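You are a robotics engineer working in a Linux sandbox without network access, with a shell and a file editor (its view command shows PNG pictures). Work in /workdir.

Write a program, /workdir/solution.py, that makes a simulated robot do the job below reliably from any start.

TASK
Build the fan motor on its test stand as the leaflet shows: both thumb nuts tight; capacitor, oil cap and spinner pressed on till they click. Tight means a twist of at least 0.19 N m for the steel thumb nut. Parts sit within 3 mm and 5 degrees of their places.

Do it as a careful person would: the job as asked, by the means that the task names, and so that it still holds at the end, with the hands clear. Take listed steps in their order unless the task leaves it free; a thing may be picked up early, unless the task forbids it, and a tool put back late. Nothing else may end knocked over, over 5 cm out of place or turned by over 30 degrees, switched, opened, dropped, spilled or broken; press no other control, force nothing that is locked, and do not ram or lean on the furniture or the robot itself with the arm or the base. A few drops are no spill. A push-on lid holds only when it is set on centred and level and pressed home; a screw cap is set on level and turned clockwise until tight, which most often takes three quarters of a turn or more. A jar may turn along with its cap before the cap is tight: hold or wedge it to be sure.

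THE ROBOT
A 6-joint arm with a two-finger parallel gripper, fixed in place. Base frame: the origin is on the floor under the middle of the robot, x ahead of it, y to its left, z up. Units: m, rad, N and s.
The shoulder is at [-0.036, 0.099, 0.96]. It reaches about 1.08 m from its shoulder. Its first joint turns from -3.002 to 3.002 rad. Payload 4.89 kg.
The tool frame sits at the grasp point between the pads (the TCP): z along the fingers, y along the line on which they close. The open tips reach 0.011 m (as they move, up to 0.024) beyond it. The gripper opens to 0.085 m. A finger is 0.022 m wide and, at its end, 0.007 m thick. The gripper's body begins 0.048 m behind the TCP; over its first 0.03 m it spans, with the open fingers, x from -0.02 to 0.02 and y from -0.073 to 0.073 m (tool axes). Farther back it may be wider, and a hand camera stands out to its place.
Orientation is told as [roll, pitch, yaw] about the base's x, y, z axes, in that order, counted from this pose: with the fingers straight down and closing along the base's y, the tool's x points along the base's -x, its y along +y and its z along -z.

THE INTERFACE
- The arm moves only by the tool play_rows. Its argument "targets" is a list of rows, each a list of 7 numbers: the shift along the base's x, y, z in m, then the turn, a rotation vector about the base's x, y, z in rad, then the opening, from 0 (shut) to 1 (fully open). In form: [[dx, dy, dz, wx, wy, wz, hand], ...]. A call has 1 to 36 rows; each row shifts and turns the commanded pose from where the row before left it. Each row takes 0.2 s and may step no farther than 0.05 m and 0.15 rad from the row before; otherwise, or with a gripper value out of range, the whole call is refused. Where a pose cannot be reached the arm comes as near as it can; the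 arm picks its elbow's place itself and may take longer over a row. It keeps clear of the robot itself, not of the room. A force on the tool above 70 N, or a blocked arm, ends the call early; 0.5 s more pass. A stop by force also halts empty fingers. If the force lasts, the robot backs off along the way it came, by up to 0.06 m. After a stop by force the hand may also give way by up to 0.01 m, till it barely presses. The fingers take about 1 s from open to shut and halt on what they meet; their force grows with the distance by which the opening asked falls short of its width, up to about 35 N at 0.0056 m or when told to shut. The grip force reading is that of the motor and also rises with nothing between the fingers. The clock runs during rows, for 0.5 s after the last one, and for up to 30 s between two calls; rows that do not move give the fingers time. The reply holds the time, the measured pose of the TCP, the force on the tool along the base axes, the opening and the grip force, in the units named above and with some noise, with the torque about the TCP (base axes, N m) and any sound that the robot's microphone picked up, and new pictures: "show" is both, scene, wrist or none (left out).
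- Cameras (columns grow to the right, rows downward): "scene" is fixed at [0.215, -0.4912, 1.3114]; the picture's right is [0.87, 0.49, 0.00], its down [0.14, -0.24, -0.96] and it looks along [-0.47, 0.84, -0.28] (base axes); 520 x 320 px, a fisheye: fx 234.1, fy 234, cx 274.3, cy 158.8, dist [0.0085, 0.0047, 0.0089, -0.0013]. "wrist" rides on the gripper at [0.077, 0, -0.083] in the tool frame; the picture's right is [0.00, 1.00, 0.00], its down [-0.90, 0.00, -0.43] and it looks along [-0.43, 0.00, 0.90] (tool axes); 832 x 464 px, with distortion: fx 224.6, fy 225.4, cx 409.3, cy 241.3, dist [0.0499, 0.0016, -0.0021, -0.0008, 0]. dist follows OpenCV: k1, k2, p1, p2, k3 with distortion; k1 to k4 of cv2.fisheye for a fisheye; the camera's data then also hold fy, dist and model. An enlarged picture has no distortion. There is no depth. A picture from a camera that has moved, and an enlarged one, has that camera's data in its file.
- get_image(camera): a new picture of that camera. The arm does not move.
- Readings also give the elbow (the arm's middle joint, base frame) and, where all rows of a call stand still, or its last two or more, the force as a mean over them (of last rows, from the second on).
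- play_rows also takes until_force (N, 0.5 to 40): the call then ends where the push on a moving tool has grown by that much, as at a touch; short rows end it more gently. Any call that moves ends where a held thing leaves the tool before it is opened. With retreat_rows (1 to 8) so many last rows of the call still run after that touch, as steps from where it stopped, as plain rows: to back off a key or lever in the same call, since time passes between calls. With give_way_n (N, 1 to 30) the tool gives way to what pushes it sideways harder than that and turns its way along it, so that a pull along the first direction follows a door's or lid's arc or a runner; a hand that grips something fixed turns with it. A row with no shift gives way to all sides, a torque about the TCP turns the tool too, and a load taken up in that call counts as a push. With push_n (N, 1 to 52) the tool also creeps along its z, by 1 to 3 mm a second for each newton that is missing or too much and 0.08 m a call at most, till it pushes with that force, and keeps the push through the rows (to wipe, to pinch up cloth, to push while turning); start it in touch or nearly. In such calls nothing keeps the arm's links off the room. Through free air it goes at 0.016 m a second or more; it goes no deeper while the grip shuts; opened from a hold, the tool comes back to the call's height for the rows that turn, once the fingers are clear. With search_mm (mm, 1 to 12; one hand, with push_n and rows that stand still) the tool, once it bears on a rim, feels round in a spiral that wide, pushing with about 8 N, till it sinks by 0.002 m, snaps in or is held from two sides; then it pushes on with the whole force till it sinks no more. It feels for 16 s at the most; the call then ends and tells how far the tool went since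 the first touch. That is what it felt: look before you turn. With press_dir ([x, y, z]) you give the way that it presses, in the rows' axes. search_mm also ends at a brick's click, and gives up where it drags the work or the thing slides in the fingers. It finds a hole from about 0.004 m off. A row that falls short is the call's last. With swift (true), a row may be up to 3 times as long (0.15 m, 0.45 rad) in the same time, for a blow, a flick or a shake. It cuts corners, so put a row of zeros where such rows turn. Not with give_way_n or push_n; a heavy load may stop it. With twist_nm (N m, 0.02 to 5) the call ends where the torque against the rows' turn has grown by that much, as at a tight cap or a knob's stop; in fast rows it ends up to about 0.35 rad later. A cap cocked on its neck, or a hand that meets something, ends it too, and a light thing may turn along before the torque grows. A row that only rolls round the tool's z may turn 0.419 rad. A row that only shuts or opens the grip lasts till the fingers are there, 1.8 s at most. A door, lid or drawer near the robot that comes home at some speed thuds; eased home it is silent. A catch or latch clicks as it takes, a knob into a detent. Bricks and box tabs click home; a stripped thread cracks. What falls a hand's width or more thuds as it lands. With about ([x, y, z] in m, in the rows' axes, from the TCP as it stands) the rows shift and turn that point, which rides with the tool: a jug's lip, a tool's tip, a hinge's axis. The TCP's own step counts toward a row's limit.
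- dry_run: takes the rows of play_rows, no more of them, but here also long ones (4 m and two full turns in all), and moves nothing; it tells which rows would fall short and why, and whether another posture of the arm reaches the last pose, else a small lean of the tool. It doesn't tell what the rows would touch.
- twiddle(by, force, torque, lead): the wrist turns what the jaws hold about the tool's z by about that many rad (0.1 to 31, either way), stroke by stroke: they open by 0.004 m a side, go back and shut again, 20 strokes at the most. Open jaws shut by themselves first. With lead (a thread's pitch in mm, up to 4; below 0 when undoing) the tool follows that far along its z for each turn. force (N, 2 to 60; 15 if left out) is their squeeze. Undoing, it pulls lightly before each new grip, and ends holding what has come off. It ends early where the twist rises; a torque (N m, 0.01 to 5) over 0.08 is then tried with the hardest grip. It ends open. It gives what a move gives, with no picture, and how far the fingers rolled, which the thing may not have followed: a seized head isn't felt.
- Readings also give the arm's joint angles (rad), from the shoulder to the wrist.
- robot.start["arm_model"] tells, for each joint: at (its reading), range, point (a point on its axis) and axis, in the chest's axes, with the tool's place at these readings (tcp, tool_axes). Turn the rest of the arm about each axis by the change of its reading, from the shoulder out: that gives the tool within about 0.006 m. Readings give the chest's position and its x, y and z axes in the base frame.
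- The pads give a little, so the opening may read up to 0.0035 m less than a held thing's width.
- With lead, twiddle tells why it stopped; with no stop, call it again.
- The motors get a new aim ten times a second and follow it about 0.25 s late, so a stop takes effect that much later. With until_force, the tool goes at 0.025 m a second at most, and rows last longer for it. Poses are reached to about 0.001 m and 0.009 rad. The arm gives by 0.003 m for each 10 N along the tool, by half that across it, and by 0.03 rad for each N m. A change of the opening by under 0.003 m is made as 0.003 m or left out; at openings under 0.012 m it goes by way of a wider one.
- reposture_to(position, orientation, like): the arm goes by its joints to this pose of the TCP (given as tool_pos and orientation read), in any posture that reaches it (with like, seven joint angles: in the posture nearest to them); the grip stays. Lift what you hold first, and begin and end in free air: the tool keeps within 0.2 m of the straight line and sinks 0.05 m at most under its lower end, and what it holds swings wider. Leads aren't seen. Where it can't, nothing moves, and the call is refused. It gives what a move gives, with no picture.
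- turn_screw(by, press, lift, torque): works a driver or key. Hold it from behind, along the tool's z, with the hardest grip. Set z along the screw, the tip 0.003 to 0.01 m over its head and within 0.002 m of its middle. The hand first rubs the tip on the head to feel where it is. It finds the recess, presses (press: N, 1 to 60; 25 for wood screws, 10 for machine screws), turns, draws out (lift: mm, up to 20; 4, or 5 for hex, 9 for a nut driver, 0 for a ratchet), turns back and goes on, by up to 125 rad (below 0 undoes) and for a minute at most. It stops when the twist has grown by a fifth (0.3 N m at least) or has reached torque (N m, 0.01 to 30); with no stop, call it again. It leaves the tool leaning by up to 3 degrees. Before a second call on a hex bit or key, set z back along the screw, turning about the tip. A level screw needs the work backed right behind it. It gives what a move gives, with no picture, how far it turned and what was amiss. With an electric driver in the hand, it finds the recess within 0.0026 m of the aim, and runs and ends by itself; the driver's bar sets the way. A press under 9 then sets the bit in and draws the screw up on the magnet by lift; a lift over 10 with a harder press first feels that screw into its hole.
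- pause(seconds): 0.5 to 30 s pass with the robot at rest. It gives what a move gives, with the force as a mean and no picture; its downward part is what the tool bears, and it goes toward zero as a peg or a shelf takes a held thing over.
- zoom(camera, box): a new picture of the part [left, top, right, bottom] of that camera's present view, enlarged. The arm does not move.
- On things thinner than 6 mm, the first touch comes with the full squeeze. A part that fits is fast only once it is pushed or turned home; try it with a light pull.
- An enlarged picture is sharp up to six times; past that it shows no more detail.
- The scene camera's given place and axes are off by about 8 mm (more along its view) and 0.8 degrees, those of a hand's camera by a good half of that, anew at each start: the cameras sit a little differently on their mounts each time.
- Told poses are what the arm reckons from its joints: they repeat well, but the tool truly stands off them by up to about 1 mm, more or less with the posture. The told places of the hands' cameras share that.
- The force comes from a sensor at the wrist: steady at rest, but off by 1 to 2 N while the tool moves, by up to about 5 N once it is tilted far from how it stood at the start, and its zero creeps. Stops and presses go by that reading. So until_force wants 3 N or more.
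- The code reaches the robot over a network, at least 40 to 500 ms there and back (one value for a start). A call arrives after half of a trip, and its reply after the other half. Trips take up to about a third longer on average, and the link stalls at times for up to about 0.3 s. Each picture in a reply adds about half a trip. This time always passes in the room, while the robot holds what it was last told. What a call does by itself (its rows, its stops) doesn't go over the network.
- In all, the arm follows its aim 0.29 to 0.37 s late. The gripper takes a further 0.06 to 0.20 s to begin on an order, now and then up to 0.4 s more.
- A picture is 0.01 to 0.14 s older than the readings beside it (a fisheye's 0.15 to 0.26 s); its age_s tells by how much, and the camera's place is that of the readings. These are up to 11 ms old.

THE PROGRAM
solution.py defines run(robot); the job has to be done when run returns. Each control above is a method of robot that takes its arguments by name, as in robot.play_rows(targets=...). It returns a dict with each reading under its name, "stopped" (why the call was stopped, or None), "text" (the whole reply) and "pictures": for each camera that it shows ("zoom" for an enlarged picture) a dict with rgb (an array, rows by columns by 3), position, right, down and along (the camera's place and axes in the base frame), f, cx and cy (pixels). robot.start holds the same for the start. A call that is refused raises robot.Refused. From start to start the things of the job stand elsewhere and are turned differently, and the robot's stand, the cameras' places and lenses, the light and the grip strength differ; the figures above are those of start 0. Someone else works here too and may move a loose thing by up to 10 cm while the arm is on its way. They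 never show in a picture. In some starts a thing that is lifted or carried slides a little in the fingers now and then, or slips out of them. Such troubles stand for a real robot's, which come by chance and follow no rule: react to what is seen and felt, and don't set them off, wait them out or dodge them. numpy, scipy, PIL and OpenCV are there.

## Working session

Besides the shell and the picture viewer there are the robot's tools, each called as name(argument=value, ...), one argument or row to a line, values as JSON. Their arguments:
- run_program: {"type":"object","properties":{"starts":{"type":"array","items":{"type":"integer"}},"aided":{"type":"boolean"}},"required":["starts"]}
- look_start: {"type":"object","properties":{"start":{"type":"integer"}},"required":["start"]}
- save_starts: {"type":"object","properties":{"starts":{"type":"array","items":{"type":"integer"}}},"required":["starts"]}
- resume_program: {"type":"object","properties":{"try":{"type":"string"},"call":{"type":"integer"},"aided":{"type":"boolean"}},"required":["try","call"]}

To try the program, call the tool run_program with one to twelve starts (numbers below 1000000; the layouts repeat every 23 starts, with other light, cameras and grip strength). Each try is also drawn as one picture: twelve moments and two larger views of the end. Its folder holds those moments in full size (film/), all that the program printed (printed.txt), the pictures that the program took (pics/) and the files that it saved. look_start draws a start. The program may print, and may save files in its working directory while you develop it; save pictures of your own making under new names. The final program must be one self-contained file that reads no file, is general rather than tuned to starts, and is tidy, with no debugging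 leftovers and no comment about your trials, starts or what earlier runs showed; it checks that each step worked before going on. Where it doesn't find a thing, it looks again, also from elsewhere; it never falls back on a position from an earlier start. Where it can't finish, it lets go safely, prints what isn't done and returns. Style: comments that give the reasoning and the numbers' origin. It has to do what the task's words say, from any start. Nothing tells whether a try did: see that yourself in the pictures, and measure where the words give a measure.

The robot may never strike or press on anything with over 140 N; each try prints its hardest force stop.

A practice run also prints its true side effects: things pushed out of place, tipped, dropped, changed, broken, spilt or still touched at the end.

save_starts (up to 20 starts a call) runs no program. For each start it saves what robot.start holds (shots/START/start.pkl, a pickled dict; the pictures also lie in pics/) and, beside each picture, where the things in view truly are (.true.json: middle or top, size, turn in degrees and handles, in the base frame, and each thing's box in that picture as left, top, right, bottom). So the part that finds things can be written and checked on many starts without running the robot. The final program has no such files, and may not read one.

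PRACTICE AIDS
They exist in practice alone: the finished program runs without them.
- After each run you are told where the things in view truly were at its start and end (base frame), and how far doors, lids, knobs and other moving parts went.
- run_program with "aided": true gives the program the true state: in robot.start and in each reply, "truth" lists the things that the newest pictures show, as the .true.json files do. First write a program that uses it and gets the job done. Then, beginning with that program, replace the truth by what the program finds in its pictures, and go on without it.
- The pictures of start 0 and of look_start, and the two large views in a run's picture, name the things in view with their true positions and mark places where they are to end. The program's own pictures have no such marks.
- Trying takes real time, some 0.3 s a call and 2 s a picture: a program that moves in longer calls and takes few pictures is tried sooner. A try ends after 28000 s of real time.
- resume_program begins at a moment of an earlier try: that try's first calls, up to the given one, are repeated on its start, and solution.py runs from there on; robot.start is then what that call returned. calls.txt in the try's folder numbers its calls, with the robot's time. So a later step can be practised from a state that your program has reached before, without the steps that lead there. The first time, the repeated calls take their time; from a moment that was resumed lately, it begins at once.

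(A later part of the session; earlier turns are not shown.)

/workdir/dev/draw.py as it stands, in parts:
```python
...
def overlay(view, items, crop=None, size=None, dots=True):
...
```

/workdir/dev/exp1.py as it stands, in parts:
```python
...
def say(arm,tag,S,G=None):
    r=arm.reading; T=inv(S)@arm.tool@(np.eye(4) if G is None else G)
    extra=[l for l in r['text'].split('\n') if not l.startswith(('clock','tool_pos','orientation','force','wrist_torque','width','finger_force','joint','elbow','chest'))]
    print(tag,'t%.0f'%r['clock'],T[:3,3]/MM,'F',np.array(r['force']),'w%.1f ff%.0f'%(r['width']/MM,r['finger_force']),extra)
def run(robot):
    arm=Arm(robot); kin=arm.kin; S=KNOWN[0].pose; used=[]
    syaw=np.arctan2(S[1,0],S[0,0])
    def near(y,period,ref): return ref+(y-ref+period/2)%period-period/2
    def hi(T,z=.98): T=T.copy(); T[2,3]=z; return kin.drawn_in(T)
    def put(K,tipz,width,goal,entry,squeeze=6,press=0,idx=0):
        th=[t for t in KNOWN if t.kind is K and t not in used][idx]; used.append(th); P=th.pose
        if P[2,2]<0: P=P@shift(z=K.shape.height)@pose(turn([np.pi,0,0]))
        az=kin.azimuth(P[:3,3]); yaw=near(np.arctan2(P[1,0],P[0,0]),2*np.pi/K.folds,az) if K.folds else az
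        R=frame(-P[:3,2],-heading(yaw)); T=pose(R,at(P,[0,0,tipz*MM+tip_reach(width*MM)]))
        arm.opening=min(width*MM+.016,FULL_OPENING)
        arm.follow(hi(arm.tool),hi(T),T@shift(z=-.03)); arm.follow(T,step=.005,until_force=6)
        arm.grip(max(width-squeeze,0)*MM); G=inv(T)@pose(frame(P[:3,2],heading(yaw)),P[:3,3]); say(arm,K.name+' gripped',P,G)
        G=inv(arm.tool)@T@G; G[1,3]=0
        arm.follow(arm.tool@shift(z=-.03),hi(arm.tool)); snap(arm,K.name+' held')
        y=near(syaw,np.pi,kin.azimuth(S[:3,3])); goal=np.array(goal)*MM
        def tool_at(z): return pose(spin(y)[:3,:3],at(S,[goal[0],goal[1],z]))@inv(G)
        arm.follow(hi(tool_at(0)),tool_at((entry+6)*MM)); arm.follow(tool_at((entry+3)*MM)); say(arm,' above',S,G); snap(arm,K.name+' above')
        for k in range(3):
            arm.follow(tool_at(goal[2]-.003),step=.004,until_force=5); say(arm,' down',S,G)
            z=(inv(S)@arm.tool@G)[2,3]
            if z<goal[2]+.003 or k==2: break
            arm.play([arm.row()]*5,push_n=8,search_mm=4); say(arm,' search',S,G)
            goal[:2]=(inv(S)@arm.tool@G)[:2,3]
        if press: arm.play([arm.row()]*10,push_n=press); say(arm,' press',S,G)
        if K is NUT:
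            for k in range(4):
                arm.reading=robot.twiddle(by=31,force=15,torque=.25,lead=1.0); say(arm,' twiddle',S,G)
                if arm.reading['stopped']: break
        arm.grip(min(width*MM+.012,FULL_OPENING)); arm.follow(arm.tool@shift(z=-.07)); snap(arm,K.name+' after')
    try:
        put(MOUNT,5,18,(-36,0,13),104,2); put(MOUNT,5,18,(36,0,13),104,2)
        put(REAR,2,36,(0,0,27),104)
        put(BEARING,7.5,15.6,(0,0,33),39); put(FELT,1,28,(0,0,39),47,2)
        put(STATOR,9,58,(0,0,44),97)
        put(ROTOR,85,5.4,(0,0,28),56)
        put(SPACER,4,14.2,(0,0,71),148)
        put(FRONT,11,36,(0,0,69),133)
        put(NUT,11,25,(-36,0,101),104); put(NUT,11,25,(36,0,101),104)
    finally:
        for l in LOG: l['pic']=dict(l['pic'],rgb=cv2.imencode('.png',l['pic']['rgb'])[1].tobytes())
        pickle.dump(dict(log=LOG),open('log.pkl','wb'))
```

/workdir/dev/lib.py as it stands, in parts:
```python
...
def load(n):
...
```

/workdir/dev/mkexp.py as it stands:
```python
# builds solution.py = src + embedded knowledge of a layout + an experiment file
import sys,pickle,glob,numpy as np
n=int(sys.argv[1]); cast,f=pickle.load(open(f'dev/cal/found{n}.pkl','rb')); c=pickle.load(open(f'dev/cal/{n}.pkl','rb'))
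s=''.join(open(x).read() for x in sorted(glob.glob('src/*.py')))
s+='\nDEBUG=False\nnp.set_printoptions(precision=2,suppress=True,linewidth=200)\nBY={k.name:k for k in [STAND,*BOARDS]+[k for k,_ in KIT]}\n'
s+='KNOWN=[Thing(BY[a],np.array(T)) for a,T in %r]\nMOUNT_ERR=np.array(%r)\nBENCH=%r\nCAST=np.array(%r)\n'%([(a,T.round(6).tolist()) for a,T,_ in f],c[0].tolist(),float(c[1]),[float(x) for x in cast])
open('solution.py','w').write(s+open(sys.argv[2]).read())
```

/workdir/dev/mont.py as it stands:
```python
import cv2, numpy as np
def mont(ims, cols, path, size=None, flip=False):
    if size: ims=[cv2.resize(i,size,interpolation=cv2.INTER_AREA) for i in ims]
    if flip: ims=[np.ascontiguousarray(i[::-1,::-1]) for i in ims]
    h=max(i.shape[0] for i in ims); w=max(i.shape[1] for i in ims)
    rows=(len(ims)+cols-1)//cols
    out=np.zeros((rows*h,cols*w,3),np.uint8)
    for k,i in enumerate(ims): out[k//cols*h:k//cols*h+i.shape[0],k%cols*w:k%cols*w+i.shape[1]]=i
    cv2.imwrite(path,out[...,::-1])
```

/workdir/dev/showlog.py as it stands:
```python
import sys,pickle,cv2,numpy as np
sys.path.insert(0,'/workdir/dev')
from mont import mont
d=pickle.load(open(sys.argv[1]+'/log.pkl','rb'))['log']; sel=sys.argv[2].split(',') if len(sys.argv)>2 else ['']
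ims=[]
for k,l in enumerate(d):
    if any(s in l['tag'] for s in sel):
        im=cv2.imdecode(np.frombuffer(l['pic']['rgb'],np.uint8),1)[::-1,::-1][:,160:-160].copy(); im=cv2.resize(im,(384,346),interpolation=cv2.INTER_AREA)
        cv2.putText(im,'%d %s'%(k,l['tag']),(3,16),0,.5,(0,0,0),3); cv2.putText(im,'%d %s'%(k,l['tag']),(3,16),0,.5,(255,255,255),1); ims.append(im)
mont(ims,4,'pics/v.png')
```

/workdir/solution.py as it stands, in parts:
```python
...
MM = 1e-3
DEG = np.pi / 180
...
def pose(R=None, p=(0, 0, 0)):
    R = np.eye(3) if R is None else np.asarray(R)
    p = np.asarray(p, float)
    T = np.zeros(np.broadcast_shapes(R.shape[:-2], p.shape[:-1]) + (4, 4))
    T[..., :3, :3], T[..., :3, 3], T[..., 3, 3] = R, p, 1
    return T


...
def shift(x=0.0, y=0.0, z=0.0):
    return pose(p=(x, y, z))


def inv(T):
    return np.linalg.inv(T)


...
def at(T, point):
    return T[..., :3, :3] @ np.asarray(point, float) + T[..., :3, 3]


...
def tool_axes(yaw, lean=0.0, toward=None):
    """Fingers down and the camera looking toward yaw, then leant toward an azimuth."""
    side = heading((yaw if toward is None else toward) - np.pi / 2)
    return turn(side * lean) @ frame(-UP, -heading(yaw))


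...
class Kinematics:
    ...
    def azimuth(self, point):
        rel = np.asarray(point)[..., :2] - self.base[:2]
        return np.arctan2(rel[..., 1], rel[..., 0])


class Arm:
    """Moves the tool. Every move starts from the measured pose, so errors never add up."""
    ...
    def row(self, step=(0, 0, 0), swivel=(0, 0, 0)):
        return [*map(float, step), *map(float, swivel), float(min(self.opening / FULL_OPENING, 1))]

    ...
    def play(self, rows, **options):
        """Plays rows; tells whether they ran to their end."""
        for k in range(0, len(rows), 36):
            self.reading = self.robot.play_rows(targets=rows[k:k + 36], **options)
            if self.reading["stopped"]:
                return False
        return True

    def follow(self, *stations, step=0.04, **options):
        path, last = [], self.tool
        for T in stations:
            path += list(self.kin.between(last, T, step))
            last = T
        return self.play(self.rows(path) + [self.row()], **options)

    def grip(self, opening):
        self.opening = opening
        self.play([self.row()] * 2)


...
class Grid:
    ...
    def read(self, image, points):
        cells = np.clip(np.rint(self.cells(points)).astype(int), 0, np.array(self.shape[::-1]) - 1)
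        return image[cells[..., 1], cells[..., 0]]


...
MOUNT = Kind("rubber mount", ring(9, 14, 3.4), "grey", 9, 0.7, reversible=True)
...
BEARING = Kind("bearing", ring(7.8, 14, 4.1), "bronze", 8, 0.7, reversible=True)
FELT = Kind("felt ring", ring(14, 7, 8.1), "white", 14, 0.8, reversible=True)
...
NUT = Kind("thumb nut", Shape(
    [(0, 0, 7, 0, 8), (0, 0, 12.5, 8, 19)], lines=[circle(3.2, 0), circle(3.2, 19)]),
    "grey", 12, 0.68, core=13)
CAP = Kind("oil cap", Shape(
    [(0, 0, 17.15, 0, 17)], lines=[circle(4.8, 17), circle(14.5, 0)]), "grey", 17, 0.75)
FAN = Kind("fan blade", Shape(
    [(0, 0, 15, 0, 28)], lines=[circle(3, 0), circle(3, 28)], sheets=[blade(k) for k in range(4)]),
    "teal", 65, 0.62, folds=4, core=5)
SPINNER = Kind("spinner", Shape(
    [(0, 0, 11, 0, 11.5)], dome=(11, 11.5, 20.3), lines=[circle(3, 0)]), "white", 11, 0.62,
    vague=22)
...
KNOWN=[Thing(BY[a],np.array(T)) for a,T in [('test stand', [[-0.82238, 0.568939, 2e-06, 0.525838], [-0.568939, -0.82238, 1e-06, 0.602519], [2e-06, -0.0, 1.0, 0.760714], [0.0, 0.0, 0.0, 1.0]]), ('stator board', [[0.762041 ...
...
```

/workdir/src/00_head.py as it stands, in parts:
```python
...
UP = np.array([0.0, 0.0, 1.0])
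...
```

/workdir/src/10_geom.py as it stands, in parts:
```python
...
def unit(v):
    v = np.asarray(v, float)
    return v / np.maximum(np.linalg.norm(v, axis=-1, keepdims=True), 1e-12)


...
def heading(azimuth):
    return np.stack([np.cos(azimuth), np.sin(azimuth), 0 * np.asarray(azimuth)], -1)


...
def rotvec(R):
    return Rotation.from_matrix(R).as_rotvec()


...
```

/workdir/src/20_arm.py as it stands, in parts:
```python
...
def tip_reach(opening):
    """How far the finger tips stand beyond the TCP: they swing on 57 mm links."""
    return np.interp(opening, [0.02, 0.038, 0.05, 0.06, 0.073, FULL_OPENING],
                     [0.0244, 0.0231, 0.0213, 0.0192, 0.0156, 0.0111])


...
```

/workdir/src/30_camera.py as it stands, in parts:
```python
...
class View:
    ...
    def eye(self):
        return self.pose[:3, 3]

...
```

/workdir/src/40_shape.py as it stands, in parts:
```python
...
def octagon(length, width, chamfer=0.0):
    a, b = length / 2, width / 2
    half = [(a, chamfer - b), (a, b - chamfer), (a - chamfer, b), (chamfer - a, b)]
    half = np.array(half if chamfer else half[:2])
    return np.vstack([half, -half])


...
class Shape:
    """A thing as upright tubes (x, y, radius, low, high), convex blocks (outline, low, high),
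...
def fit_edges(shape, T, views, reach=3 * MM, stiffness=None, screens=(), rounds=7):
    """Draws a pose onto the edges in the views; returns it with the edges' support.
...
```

View /workdir/pics/v.png

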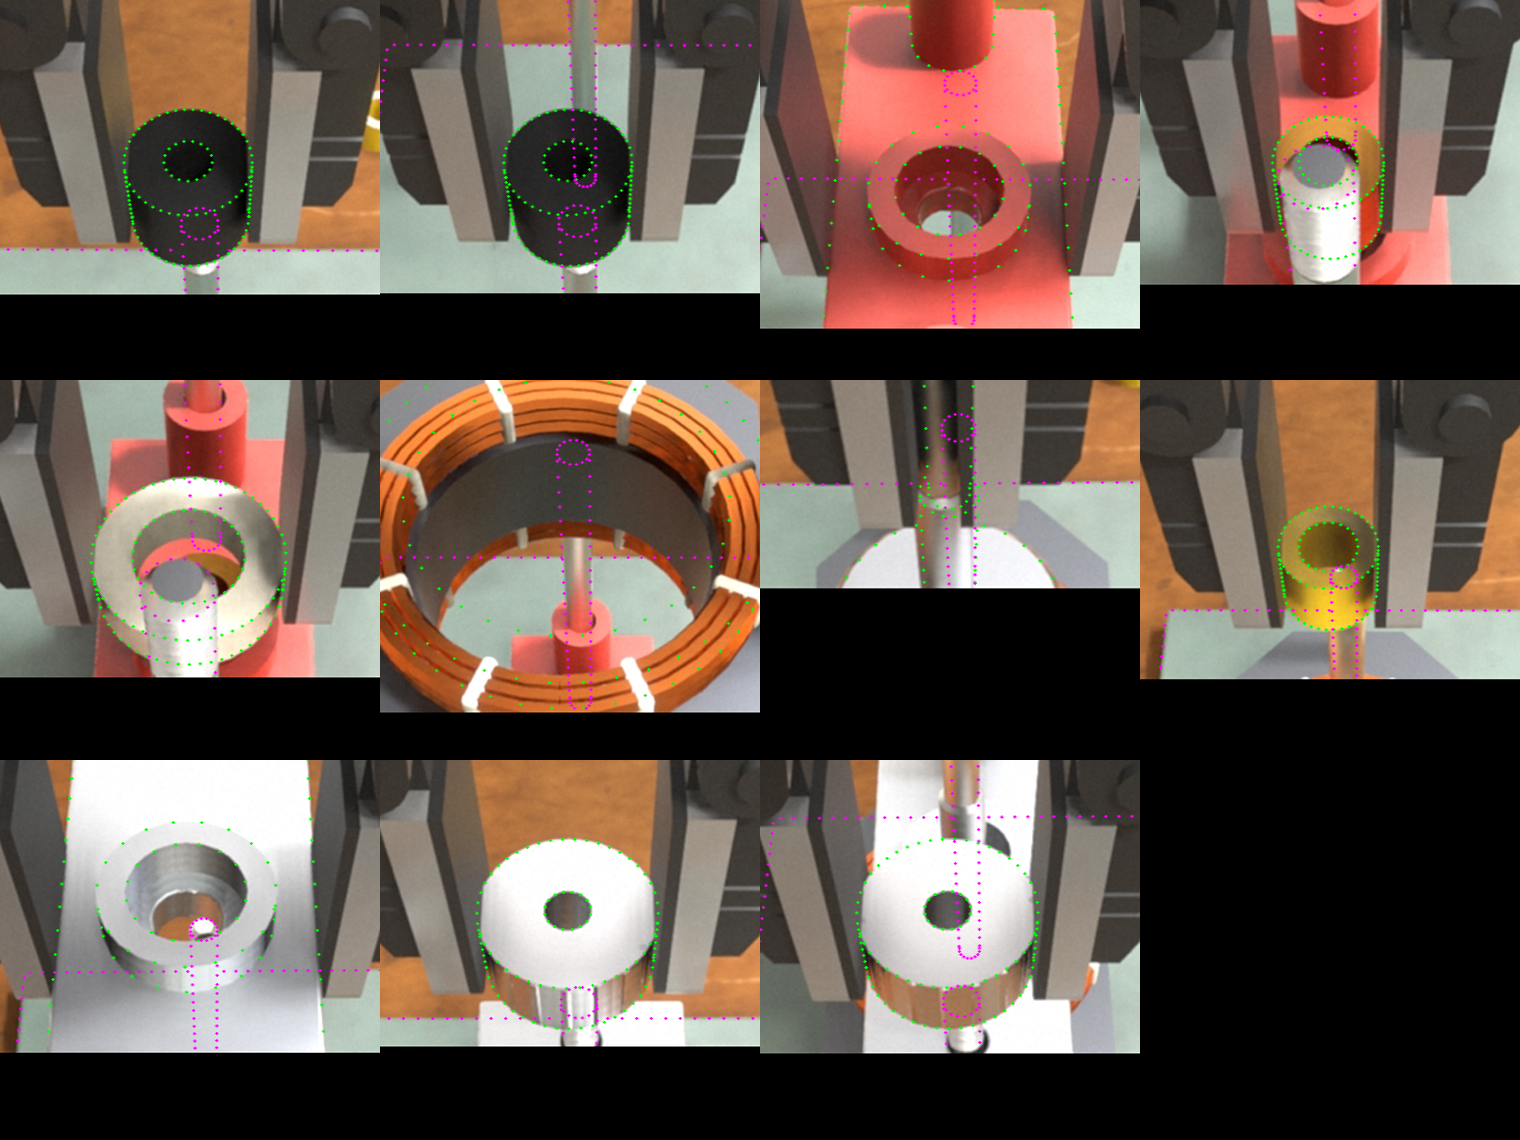

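```bash
cd /workdir
grep -n twiddle runs/012_start0/calls.txt; sed -n 145,156p runs/012_start0/calls.txt
python3 - <<'E'
s=open('dev/mkexp.py').read()
s=s.replace("open('solution.py','w')","st=pickle.load(open(f'shots/{n}/start.pkl','rb')); s+='START=%r\\n'%{k:st[k] for k in ('arm_model','chest position')}\nopen('solution.py','w')")
open('dev/mkexp.py','w').write(s)
s=open('dev/exp1.py').read()
s=s.replace("    arm=Arm(robot); kin","    robot.start.update(START); arm=Arm(robot); kin")
s=s.replace("G[1,3]=0","G[1,3]=.0012")
s=s.replace("arm.follow(tool_at((entry+3)*MM)); say","[(arm.follow(tool_at((entry+3)*MM)),say(arm,' conv',S,G)) for _ in range(2)]; arm.follow(tool_at((entry+3)*MM)); say")
a=s.index("        if K is NUT:"); b=s.index("        arm.grip(min(width*MM+.012")
s=s[:a]+"        if K is NUT: screw(goal[0],y)\n"+s[b:]
s=s.replace("    def put(",'''    def screw(x,y):
        G=shift(0,.0012,.0242); c=at(S,[x,0,.1005])
        def tool(a): return pose(tool_axes(y+a*DEG),c)@inv(G)
        arm.grip(.033); arm.follow(tool(40))
        for k in range(40):
            arm.grip(.017); w=arm.width; t0=arm.reading['wrist_torque'][2]
            ok=arm.play([arm.row((0,0,-.00003),(0,0,-8*DEG))]*10,twist_nm=.1,about=list(map(float,c-arm.tool[:3,3])))
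            print(k,'w%.1f'%(w/MM),t0,arm.reading['wrist_torque'],arm.reading['force'],'t%.0f'%arm.reading['clock'],arm.reading['stopped'])
            if not ok:
                for j in range(25):
                    arm.play([arm.row((0,0,0),(0,0,-3*DEG)),arm.row(),arm.row()],about=list(map(float,c-arm.tool[:3,3])))
                    print('  ',j,'yaw %.1f'%(arm.reading['orientation'][2]/DEG),arm.reading['wrist_torque'],arm.reading['force'],arm.reading['text'].split('chest axes')[-1][50:200].replace('\\n',' '))
                    if abs(arm.reading['wrist_torque'][2])>.33: break
                break
            arm.grip(.033); arm.follow(tool(40))
    def put(''')
a=s.index("        put(MOUNT,5"); b=s.index("    finally:")
s=s[:a]+'''        used+=[[t for t in KNOWN if t.kind is K][0] for K in (NUT,BEARING,FELT)]; arm.opening=.019
        screw(-.036,near(syaw,np.pi,kin.azimuth(S[:3,3]))); arm.grip(.036); arm.follow(arm.tool@shift(z=-.07))
        put(NUT,11,25,(36,0,96.5),104)
        put(BEARING,7.5,15.6,(0,0,91),150); put(FELT,1,28,(0,0,97),150,4)
        put(CAP,8,34.3,(0,0,96),150,press=30)
        put(FAN,19,30,(0,0,111),150)
        put(SPINNER,2,22,(0,0,146),150,press=30)
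'''+s[b:]
s=s.replace("extra=[l for l in","extra=[l[:75] for l in")
open('dev/exp2.py','w').write(s)
E
python3 dev/mkexp.py 0 dev/exp2.py
```

```text
150:150 456.1 s twiddle
151:151 519.5 s twiddle
152:152 561.5 s twiddle
167:167 654.5 s twiddle
168:168 717.9 s twiddle
169:169 768.0 s twiddle
145 387.1 s play_rows
146 387.5 s zoom
147 389.0 s play_rows
148 392.9 s play_rows
149 394.1 s play_rows
150 456.1 s twiddle
151 519.5 s twiddle
152 561.5 s twiddle
153 563.4 s play_rows
154 564.9 s play_rows
155 565.2 s zoom
156 568.9 s play_rows
```

resume_program(
  try="012_start0",
  call=149,
)

```text
start 0: the program ran to its end; ended at 1335 s after 395 calls; force stops 0; side effects: none; picture: runs/013_start0/film.png
truly, at the start (base frame, m): motor test stand middle [0.527, 0.601, 0.812], turned -145.0 degrees; rubber mount middle [0.34, 0.737, 0.776], turned 136.0 degrees; rubber mount middle [0.421, 0.739, 0.776], turned -68.0 degrees; red rear bracket middle [0.449, 0.682, 0.777], turned 49.0 degrees; sleeve bearing middle [0.375, 0.724, 0.776], turned 66.0 degrees; felt ring middle [0.272, 0.819, 0.778], turned -40.0 degrees; sleeve bearing middle [0.395, 0.766, 0.776], turned 77.0 degrees; felt ring middle [0.318, 0.78, 0.778], turned -40.0 degrees; wound stator middle [0.451, 0.798, 0.785], turned -40.0 degrees; cage rotor middle [0.689, 0.514, 0.833], turned 150.0 degrees; yellow spacer middle [0.666, 0.636, 0.765], turned -127.0 degrees; silver front bracket middle [0.343, 0.863, 0.782], turned -40.0 degrees; teal fan blade middle [0.818, 0.371, 0.783], turned 90.0 degrees; steel thumb nut middle [0.582, 0.378, 0.778], turned -174.0 degrees; steel thumb nut middle [0.649, 0.478, 0.778], turned -42.0 degrees; black oil cap middle [0.665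, 0.294, 0.777], turned 104.0 degrees
truly, at the end (base frame, m): motor test stand middle [0.526, 0.601, 0.812], turned -145.0 degrees; red rear bracket middle [0.526, 0.601, 0.8], turned 34.0 degrees; wound stator middle [0.526, 0.601, 0.821], turned -146.0 degrees; silver front bracket middle [0.526, 0.602, 0.843], turned -146.0 degrees; teal fan blade middle [0.526, 0.601, 0.885], turned 125.0 degrees; steel thumb nut middle [0.671, 0.399, 0.778], turned -173.0 degrees; black oil cap middle [0.526, 0.602, 0.859], turned 110.0 degrees; cream spinner middle [0.526, 0.601, 0.911], turned -139.0 degrees; blue run capacitor middle [0.492, 0.929, 0.773], turned -131.0 degrees; stator board middle [0.363, 0.787, 0.769], turned -40.0 degrees; rotor board middle [0.742, 0.397, 0.775], turned -45.0 degrees; leaflet middle [0.618, 0.964, 0.893], turned -41.0 degrees
0.16 153.33] F [-0.8  0.3  0.5] w33.6 ff27 []
 conv t1245 [ -0.52  -0.52 152.54] F [ 0.1 -0.1  0.3] w33.6 ff26 []
 above t1247 [  0.91   0.69 153.42] F [-0.2 -0.1 -0.4] w33.6 ff26 []
 down t1251 [ -0.26   0.04 102.52] F [-0.2  0.4  0.4] w33.6 ff26 ['stopped in row 16: the force on the tool changed by as much as was asked; t']
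 search t1255 [ 0.7  -0.44 90.22] F [-1.8 -2.5 -0.8] w33.6 ff27 ['mean force: [-1.07, -0.59, 6.12]', 'the tool went since the first touch: [-0.0009, 0.0, -0.001]', 'heard: snap', 'stopped in row 5: it sank and bears again, or is held from two sides; the c']
 down t1257 [ 0.74 -0.48 90.22] F [-1.4 -4.1 -4.7] w33.1 ff26 []
 press t1260 [-1.57 -0.74 82.24] F [-3.2 -4.4 30.3] w33.1 ff26 ['mean force: [-2.78, -4.92, 20.77]']
fan blade gripped t1273 [0.84 0.04 0.01] F [-0.6 -0.6  0.8] w30.0 ff33 ['mean force: [-0.58, -0.65, 0.76]']
 conv t1280 [ -0.46   0.12 152.79] F [-0.4 -0.1 -0.1] w30.0 ff34 []
 conv t1282 [ -0.13   0.24 153.59] F [-0.4  0.4 -0.5] w30.0 ff33 []
 above t1283 [ -0.17  -0.1  153.5 ] F [-0.2  0.2 -0.8] w30.0 ff34 []
 down t1285 [ -0.24   0.05 149.5 ] F [-0.3  0.1  0.9] w30.0 ff33 ['stopped in row 3: the force on the tool changed by as much as was asked; th']
 search t1293 [  1.14  -1.86 111.18] F [-0.7  0.1  1.2] w30.0 ff33 ['mean force: [-0.18, -0.12, 5.21]', 'the tool went since the first touch: [-0.0028, 0.0008, -0.0379]', 'stopped in row 5: it sank and bears again, or is held from two sides; the c']
 down t1294 [  0.39  -1.57 111.29] F [-0.5 -0.4  0.9] w30.0 ff33 ['stopped in row 2: the force on the tool changed by as much as was asked; th']
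spinner gripped t1307 [-0.16  0.39  0.3 ] F [ 0.3 -0.4  1. ] w22.1 ff34 ['mean force: [0.08, -0.42, 0.62]']
 conv t1314 [ -0.22  -0.09 153.03] F [-0.2 -0.5  0.6] w22.1 ff33 []
 conv t1316 [  0.62  -0.43 153.15] F [-0.2 -0.2  0.7] w22.1 ff34 []
 above t1317 [ -0.38  -0.11 153.25] F [ 0.  -0.1  0.2] w22.1 ff34 []
 down t1319 [ -0.06  -0.36 149.95] F [-0.6 -0.3  0.5] w22.1 ff34 ['stopped in row 4: the force on the tool changed by as much as was asked; th']
 search t1326 [  0.38  -2.33 142.23] F [-0.6 -0.5  1.9] w22.1 ff34 ['mean force: [-0.37, -0.56, 7.13]', 'the tool went since the first touch: [-0.0023, 0.0012, -0.0077]', 'stopped in row 5: it sank and bears again, or is held from two sides; the c']
 down t1328 [  0.63  -2.49 142.44] F [-0.3 -0.7  0.5] w22.1 ff34 []
 press t1331 [ -1.2   -1.61 136.73] F [-1.4 -3.6 29.5] w22.1 ff34 ['mean force: [-1.13, -2.76, 22.94]', 'heard: snap']
```

```bash
cd /workdir && cut -c1-170 runs/013_start0/printed.txt | sed 's/the commanded pose.*//; s/the force on the tool changed by as much as was asked/FORCE/' | awk 'NR<=48 || /gripped|conv|above|down|search|press/' | head -78;  python3 dev/showlog.py runs/013_start0 above,nut
```

```text
0 w24.8 0.02 [-0.11, 0.11, 0.02] [2.8, 2.8, -0.4] t404 None
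1 w24.4 -0.06 [0.07, 0.05, 0.02] [7.0, 0.6, -0.6] t415 None
2 w24.8 0.0 [-0.03, -0.17, -0.01] [7.4, -1.5, -0.3] t426 None
3 w24.8 0.0 [-0.12, -0.19, 0.02] [9.4, 0.6, -0.7] t437 None
4 w24.4 0.02 [-0.06, -0.14, 0.01] [11.5, -1.0, -1.0] t448 None
5 w24.8 -0.04 [-0.09, -0.23, 0.0] [13.7, -2.4, -0.9] t459 None
6 w24.8 -0.01 [0.0, -0.24, 0.0] [11.3, -2.8, -0.1] t470 None
7 w24.8 0.0 [0.01, -0.14, 0.03] [8.5, -2.2, 0.8] t482 None
8 w24.8 0.02 [0.11, -0.1, 0.03] [9.6, -2.1, -0.2] t493 None
9 w24.8 0.0 [-0.06, -0.14, 0.01] [10.2, 0.5, -1.1] t504 None
10 w24.8 -0.03 [-0.02, -0.18, 0.01] [8.1, -3.8, -0.6] t516 None
11 w24.8 0.02 [0.03, -0.14, 0.01] [9.3, -2.3, 0.0] t526 None
12 w24.8 -0.01 [0.03, -0.23, 0.0] [10.2, -2.2, -1.0] t537 None
13 w24.8 -0.01 [-0.01, -0.19, -0.01] [10.7, -1.8, -0.7] t548 None
14 w24.8 0.0 [0.07, -0.18, 0.01] [10.7, -2.2, -0.3] t559 None
15 w24.8 0.03 [-0.06, -0.25, 0.02] [10.7, -1.4, -0.6] t570 None
16 w24.8 0.0 [0.03, -0.07, 0.0] [7.6, -1.4, 1.5] t581 None
17 w24.8 0.02 [0.17, -0.16, 0.0] [7.5, -4.6, -0.1] t592 None
18 w24.8 0.02 [-0.16, -0.2, 0.0] [9.3, 0.9, -0.9] t602 None
19 w24.8 -0.04 [-0.02, -0.19, 0.01] [7.0, -1.4, -0.6] t613 None
20 w24.8 0.01 [0.05, -0.18, 0.03] [7.0, -1.3, -0.7] t624 None
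21 w24.8 0.0 [0.01, -0.18, 0.0] [7.4, -1.4, -1.0] t635 None
22 w24.4 -0.04 [-0.13, -0.04, 0.0] [7.4, -1.4, -0.7] t647 None
23 w24.8 0.01 [-0.08, -0.1, 0.01] [7.4, -1.5, -0.3] t658 None
24 w24.8 -0.01 [0.0, -0.3, 0.0] [5.4, 0.9, -0.3] t669 None
25 w24.4 -0.03 [0.13, -0.04, 0.0] [6.8, -1.9, -0.7] t680 None
26 w24.8 0.02 [0.04, -0.08, 0.02] [7.2, -1.1, -0.5] t690 None
27 w24.8 0.0 [0.05, 0.0, -0.06] [1.0, -0.2, 0.0] t701 stopped in row 5: the torque grew by the amount asked; 
   0 yaw 37.7 [0.14, 0.06, 0.06] [0.6, -0.9, -0.4] 0]]
   1 yaw 34.6 [0.12, 0.0, 0.06] [0.2, -0.9, -0.4] 0]]
   2 yaw 31.8 [0.13, 0.04, 0.1] [0.6, -1.0, -0.8] 0]]
   3 yaw 28.7 [0.17, 0.12, 0.05] [0.4, -0.4, -0.2] 0]]
   4 yaw 25.9 [0.0, -0.08, 0.07] [0.4, -1.1, -0.2] 0]]
   5 yaw 22.8 [0.0, -0.13, 0.05] [-0.3, -0.3, -0.4] 0]]
   6 yaw 19.6 [0.13, -0.04, 0.01] [0.3, -1.5, 0.1] 0]]
   7 yaw 16.8 [0.05, -0.04, 0.12] [-0.2, 0.2, -0.3] 0]]
   8 yaw 14.0 [0.03, -0.03, 0.13] [0.1, 0.4, -0.2] 0]]
   9 yaw 11.1 [0.08, 0.06, 0.16] [0.2, -1.0, -0.2] 0]]
   10 yaw 7.9 [0.11, 0.02, 0.18] [0.7, -0.6, -0.4] 0]]
   11 yaw 5.1 [0.18, 0.04, 0.15] [-0.4, -1.7, -0.1] 0]]
   12 yaw 2.1 [0.15, -0.05, 0.21] [0.5, -0.3, -0.7] 0]]
   13 yaw -0.8 [0.02, -0.03, 0.26] [0.8, 0.5, -0.6] 0]]
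   14 yaw -4.0 [-0.05, 0.07, 0.24] [0.2, -0.6, -0.3] 0]]
   15 yaw -6.7 [-0.01, 0.0, 0.26] [0.5, 0.3, -0.3] 0]]
   16 yaw -9.8 [0.12, -0.05, 0.25] [0.2, -0.4, -0.9] 0]]
   17 yaw -12.8 [0.02, 0.11, 0.21] [1.1, 0.2, -0.3] 0]]
   18 yaw -16.1 [-0.01, 0.05, 0.2] [0.3, -0.1, -0.1] 0]]
   19 yaw -18.9 [0.14, -0.04, 0.17] [-0.4, -1.0, 0.5] 0]]
thumb nut gripped t752 [ 0.19  0.79 -0.03] F [ 0.2 -1.4  0. ] w19.2 ff0 ['mean force: [0.15, -1.41, -0.03]']
 conv t758 [ 36.58  -0.05 107.18] F [-0.1 -0.4  0.7] w19.2 ff0 []
 conv t759 [ 35.44   0.23 107.18] F [ 0.1 -0.5  0.1] w19.2 ff0 []
 above t761 [ 36.46  -0.13 106.38] F [ 0.4 -0.8 -0.2] w19.2 ff0 []
 down t763 [35.63  0.08 94.08] F [ 0.3 -1.1  0.1] w19.2 ff0 []
bearing gripped t1173 [ 0.12 -0.03  0.39] F [-0.3 -0.2  0.5] w15.6 ff35 ['mean force: [-0.06, -0.15, 0.43]']
 conv t1180 [  0.88  -0.2  152.9 ] F [-0.6 -0.7 -0.1] w15.6 ff35 []
 conv t1181 [ -0.16  -0.05 152.8 ] F [-0.5 -0.1  0.5] w15.6 ff35 []
 above t1182 [ -0.01  -0.08 153.6 ] F [-0.4 -0.4  0.6] w15.6 ff35 []
 down t1187 [-0.4  -0.29 91.  ] F [-0.3 -0.1  1.1] w15.1 ff34 ['stopped in row 18: FORCE; t']
felt ring gripped t1200 [ 0.18 -0.24  0.79] F [ 0.2 -0.5  1. ] w25.6 ff9 ['mean force: [0.46, -0.86, 1.5]']
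 conv t1207 [ -0.16  -0.57 153.37] F [ 0.2 -0.3  0.5] w25.6 ff9 []
 conv t1208 [ -0.24  -0.51 153.37] F [ 0.2 -0.3  0.5] w25.6 ff9 []
 above t1209 [  0.02   0.63 152.56] F [-0.3 -0.2  0.4] w25.6 ff8 []
 down t1214 [  0.22   0.74 104.36] F [0.1 0.1 0.1] w25.6 ff9 ['stopped in row 14: FORCE; t']
 search t1224 [-1.38 -0.78 95.87] F [-0.4 -0.3 -0.1] w25.6 ff5 ['mean force: [0.04, -0.06, 7.53]', 'the tool went since the first touch: [0.0004, 0.0019, -0.008]', 'stopp
 down t1225 [-1.21 -0.61 93.97] F [-0.1  0.   0.8] w25.6 ff5 []
oil cap gripped t1237 [-0.51 -0.45 -0.31] F [-0.4 -0.1  0.9] w33.6 ff27 ['mean force: [-0.43, -0.27, 0.87]']
 conv t1244 [ -0.4   -0.16 153.33] F [-0.8  0.3  0.5] w33.6 ff27 []
 conv t1245 [ -0.52  -0.52 152.54] F [ 0.1 -0.1  0.3] w33.6 ff26 []
 above t1247 [  0.91   0.69 153.42] F [-0.2 -0.1 -0.4] w33.6 ff26 []
 down t1251 [ -0.26   0.04 102.52] F [-0.2  0.4  0.4] w33.6 ff26 ['stopped in row 16: FORCE; t']
 search t1255 [ 0.7  -0.44 90.22] F [-1.8 -2.5 -0.8] w33.6 ff27 ['mean force: [-1.07, -0.59, 6.12]', 'the tool went since the first touch: [-0.0009, 0.0, -0.001]', 'heard
 down t1257 [ 0.74 -0.48 90.22] F [-1.4 -4.1 -4.7] w33.1 ff26 []
 press t1260 [-1.57 -0.74 82.24] F [-3.2 -4.4 30.3] w33.1 ff26 ['mean force: [-2.78, -4.92, 20.77]']
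fan blade gripped t1273 [0.84 0.04 0.01] F [-0.6 -0.6  0.8] w30.0 ff33 ['mean force: [-0.58, -0.65, 0.76]']
 conv t1280 [ -0.46   0.12 152.79] F [-0.4 -0.1 -0.1] w30.0 ff34 []
 conv t1282 [ -0.13   0.24 153.59] F [-0.4  0.4 -0.5] w30.0 ff33 []
 above t1283 [ -0.17  -0.1  153.5 ] F [-0.2  0.2 -0.8] w30.0 ff34 []
 down t1285 [ -0.24   0.05 149.5 ] F [-0.3  0.1  0.9] w30.0 ff33 ['stopped in row 3: FORCE; th']
```

View /workdir/pics/v.png

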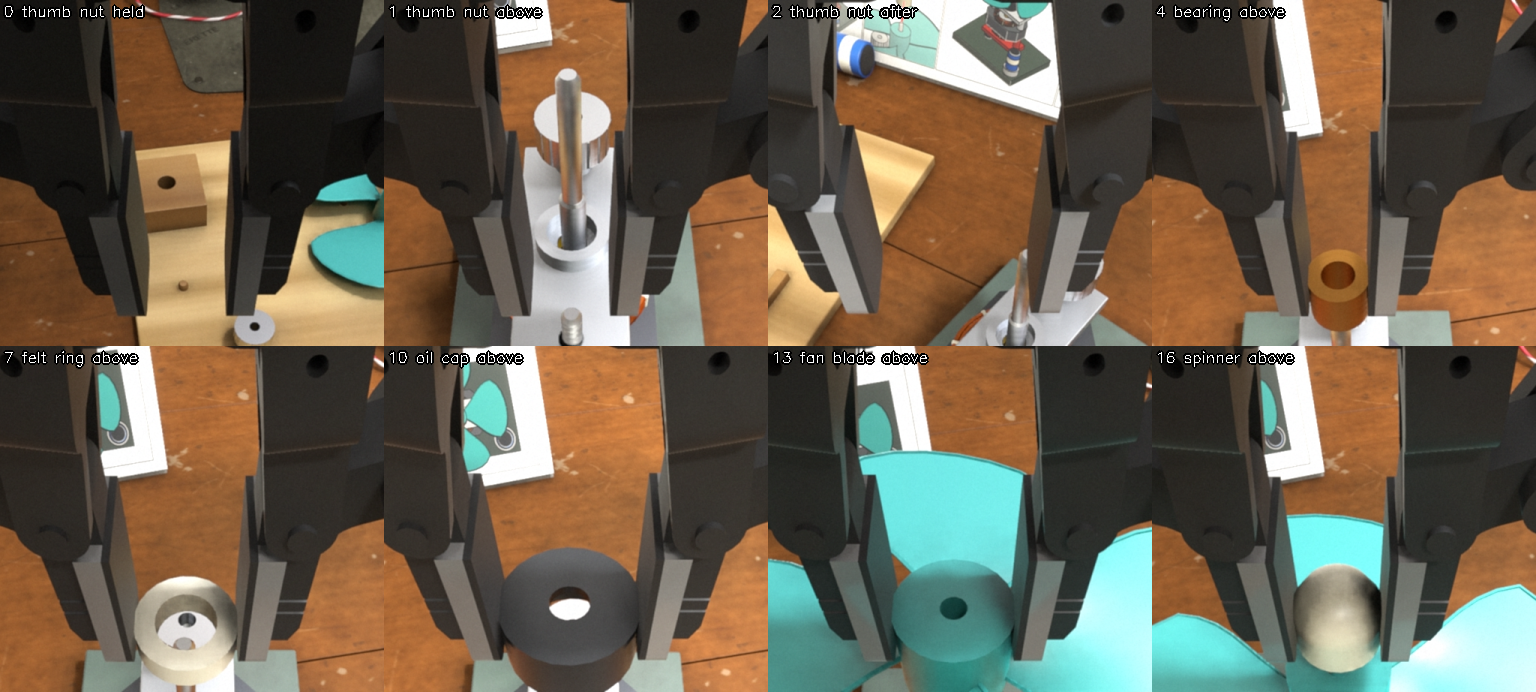

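```bash
cd /workdir && export OMP_NUM_THREADS=1 OPENBLAS_NUM_THREADS=1 && sed -n 47,54p runs/013_start0/printed.txt | cut -c1-120; cat > dev/t17.py <<'E'
from draw import *
ims=[]
for n in range(0,23,2):
    d=load(n); l=[l for l in d['log'] if l['tag']=='fingers'][0]; v=l['view']; w=l['width']/MM
    def pads(w,t=7.5,b=22): return Shape(blocks=[(octagon(b,t)+(0,s*(w+t)/2),-37.5,0) for s in (-1,1)])
    T0=l['tool']@shift(z=tip_reach(w*MM)); S=pads(w)
    T,s=fit_edges(S,T0,[v],3*MM,np.diag([300,300,300,300,300,300.])); e=inv(T0)@T
    print(n,w,(e[:3,3]/MM).round(2),(rotvec(e[:3,:3])/DEG).round(2),round(s,2),(d['mount'][:3,3]/MM).round(1),(rotvec(d['mount'][:3,:3])*1e3).round(1))
    if n<4: ims.append(overlay(v,[(S,T)]))
mont(ims,1,'pics/v.png')
E
python3 dev/t17.py
```

```text
   18 yaw -16.1 [-0.01, 0.05, 0.2] [0.3, -0.1, -0.1] 0]]
   19 yaw -18.9 [0.14, -0.04, 0.17] [-0.4, -1.0, 0.5] 0]]
   20 yaw -22.0 [0.06, -0.04, 0.15] [0.6, 0.0, -0.6] 0]]
   21 yaw -25.2 [0.15, -0.04, 0.1] [-0.1, -0.9, -0.8] 0]]
   22 yaw -28.1 [0.04, -0.03, 0.1] [-0.6, -0.6, 1.0] 0]]
   23 yaw -31.1 [0.05, 0.06, 0.01] [0.2, -0.5, 0.2] 0]]
   24 yaw -34.1 [0.12, 0.04, 0.1] [0.0, -1.0, -0.1] 0]]
thumb nut gripped t752 [ 0.19  0.79 -0.03] F [ 0.2 -1.4  0. ] w19.2 ff0 ['mean force: [0.15, -1.41, -0.03]']
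0 85.2 [-0.46 -0.1  -1.2 ] [0.01 0.   0.04] 0.54 [-3.6  2.1 -1.4] [ 4.1 -9.6  4.4]
2 85.1 [ 1.1   0.35 -0.87] [0.04 0.02 0.04] 0.52 [-2.9  4.9 -0.6] [-3.2 -8.3 -9.8]
4 85.1 [ 1.12 -0.3  -1.3 ] [0.09 0.   0.07] 0.39 [-3.9  4.5 -6.3] [-3.7 -2.6  2.8]
6 85.3 [ 0.74 -0.17 -0.41] [ 0.12  0.02 -0.03] 0.58 [2.6 2.  6. ] [-4.   0.8 -7.4]
8 85.2 [ 0.67 -0.75 -0.29] [0.05 0.03 0.02] 0.6 [ 4.4 -3.   2.7] [ 1.  -0.9  0.1]
10 85.3 [-0.87 -0.09 -1.1 ] [-0.03  0.    0.  ] 0.59 [-2.5 -2.9  5.2] [-3.1 -6.1  3.2]
12 85.2 [ 0.88  0.29 -1.09] [-0.06  0.02 -0.08] 0.42 [ 1.2 -2.4 -0.4] [ 6.3 -3.9  1.3]
14 85.2 [-0.84 -0.24 -0.35] [-0.01  0.02  0.01] 0.54 [-2.   1.9 -6.9] [8.3 0.6 1.2]
16 85.3 [ 0.87 -0.39 -0.24] [0.03 0.02 0.02] 0.63 [-4.3 -5.3  9. ] [ 2.4  5.5 -9.8]
18 85.1 [ 0.99 -0.29 -0.85] [0.02 0.03 0.04] 0.55 [-2.9 -7.4 -0.3] [ 3.7 -2.2 -1.5]
20 85.1 [ 0.57  1.33 -0.72] [ 0.02 -0.01 -0.03] 0.51 [-1.7  0.3  0.6] [-12.3  -1.5   3.4]
22 85.1 [ 1.06  0.11 -0.4 ] [-0.04  0.    0.03] 0.42 [-4.5 -1.9  3.9] [-13.5   6.3  10.9]
```

View /workdir/pics/v.png

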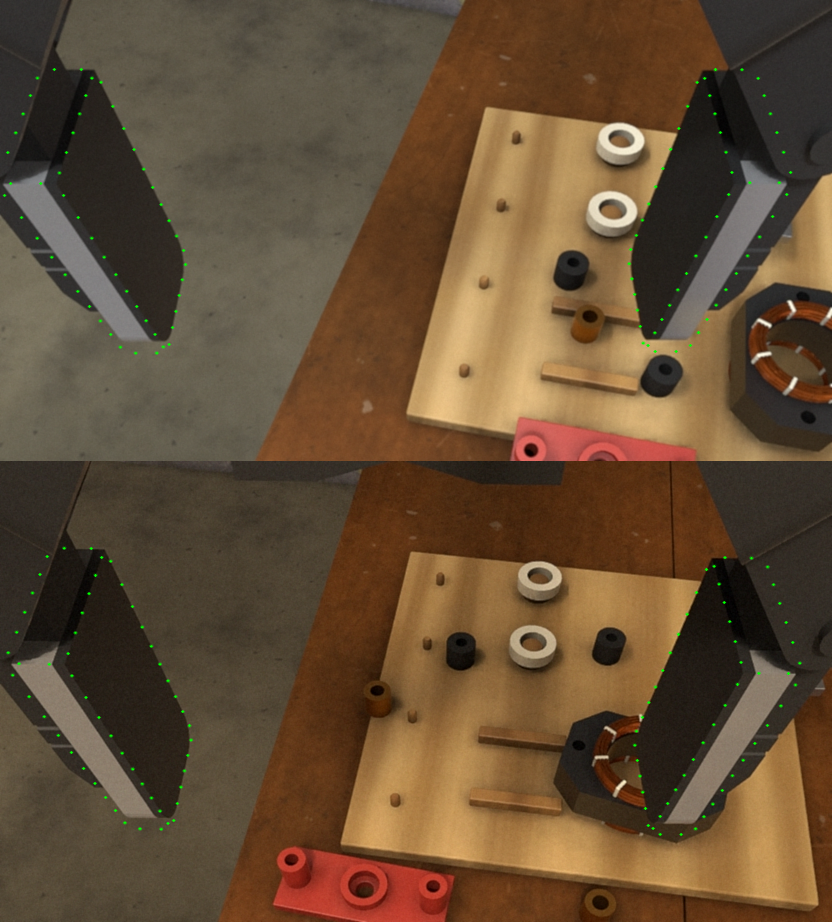

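```bash
cd /workdir && cat > dev/exp3.py <<'E'
import pickle
LOG=[]
def snap(arm,tag,c=(416,320),mag=2.8):
    h=np.array([416,232])/mag; c=np.clip(c,h,np.array([832,464])-h)
    z=arm.robot.zoom(camera='wrist',box=[float(v) for v in (*(c-h),*(c+h))])
    LOG.append(dict(tag=tag,pic=z['pictures']['zoom'],tool=arm.tool,width=arm.width,truth=z.get('truth')))
def run(robot):
    arm=Arm(robot); kin=arm.kin; az=kin.azimuth(arm.tool[:3,3]); T=pose(tool_axes(az),kin.base*[1,1,0]+.66*heading(az)+.95*UP)
    arm.follow(T)
    for o in (85.2,60,40,25,14,25,40,60):
        arm.grip(o*MM); snap(arm,'o%d'%o)
    rng=np.random.default_rng(0)
    def err(): return (arm.tool[:3,3]-T[:3,3])/MM
    out=[]
    for k in range(6):
        arm.play([arm.row()]); out.append(err())
    print('still',np.array(out).tolist())
    for ax in (0,2):
        out=[]; e0=err()
        for k in range(12):
            arm.play([arm.row(np.eye(3)[ax]*.0002*(1 if k<6 else -1))]); out.append((err()-e0).round(1).tolist())
        print('steps',ax,out)
    for size in (2,10,40):
        out=[]; e0=err()
        for k in range(6):
            d=unit(rng.normal(size=3))*size*MM
            arm.play([arm.row(d),arm.row()]); arm.play([arm.row(-d),arm.row()]); out.append((err()-e0).round(1).tolist())
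        print('outback',size,out)
    out=[]; e0=err()
    for k in range(8):
        arm.play([arm.row((0,0,-.004))]*2); out.append((err()-e0+[0,0,8*(k+1)]).round(1).tolist())
    print('down',out)
    for l in LOG: l['pic']=dict(l['pic'],rgb=cv2.imencode('.png',l['pic']['rgb'])[1].tobytes())
    pickle.dump(dict(log=LOG),open('log.pkl','wb'))
E
python3 dev/mkexp.py 0 dev/exp3.py
```

```text
(no output)
```

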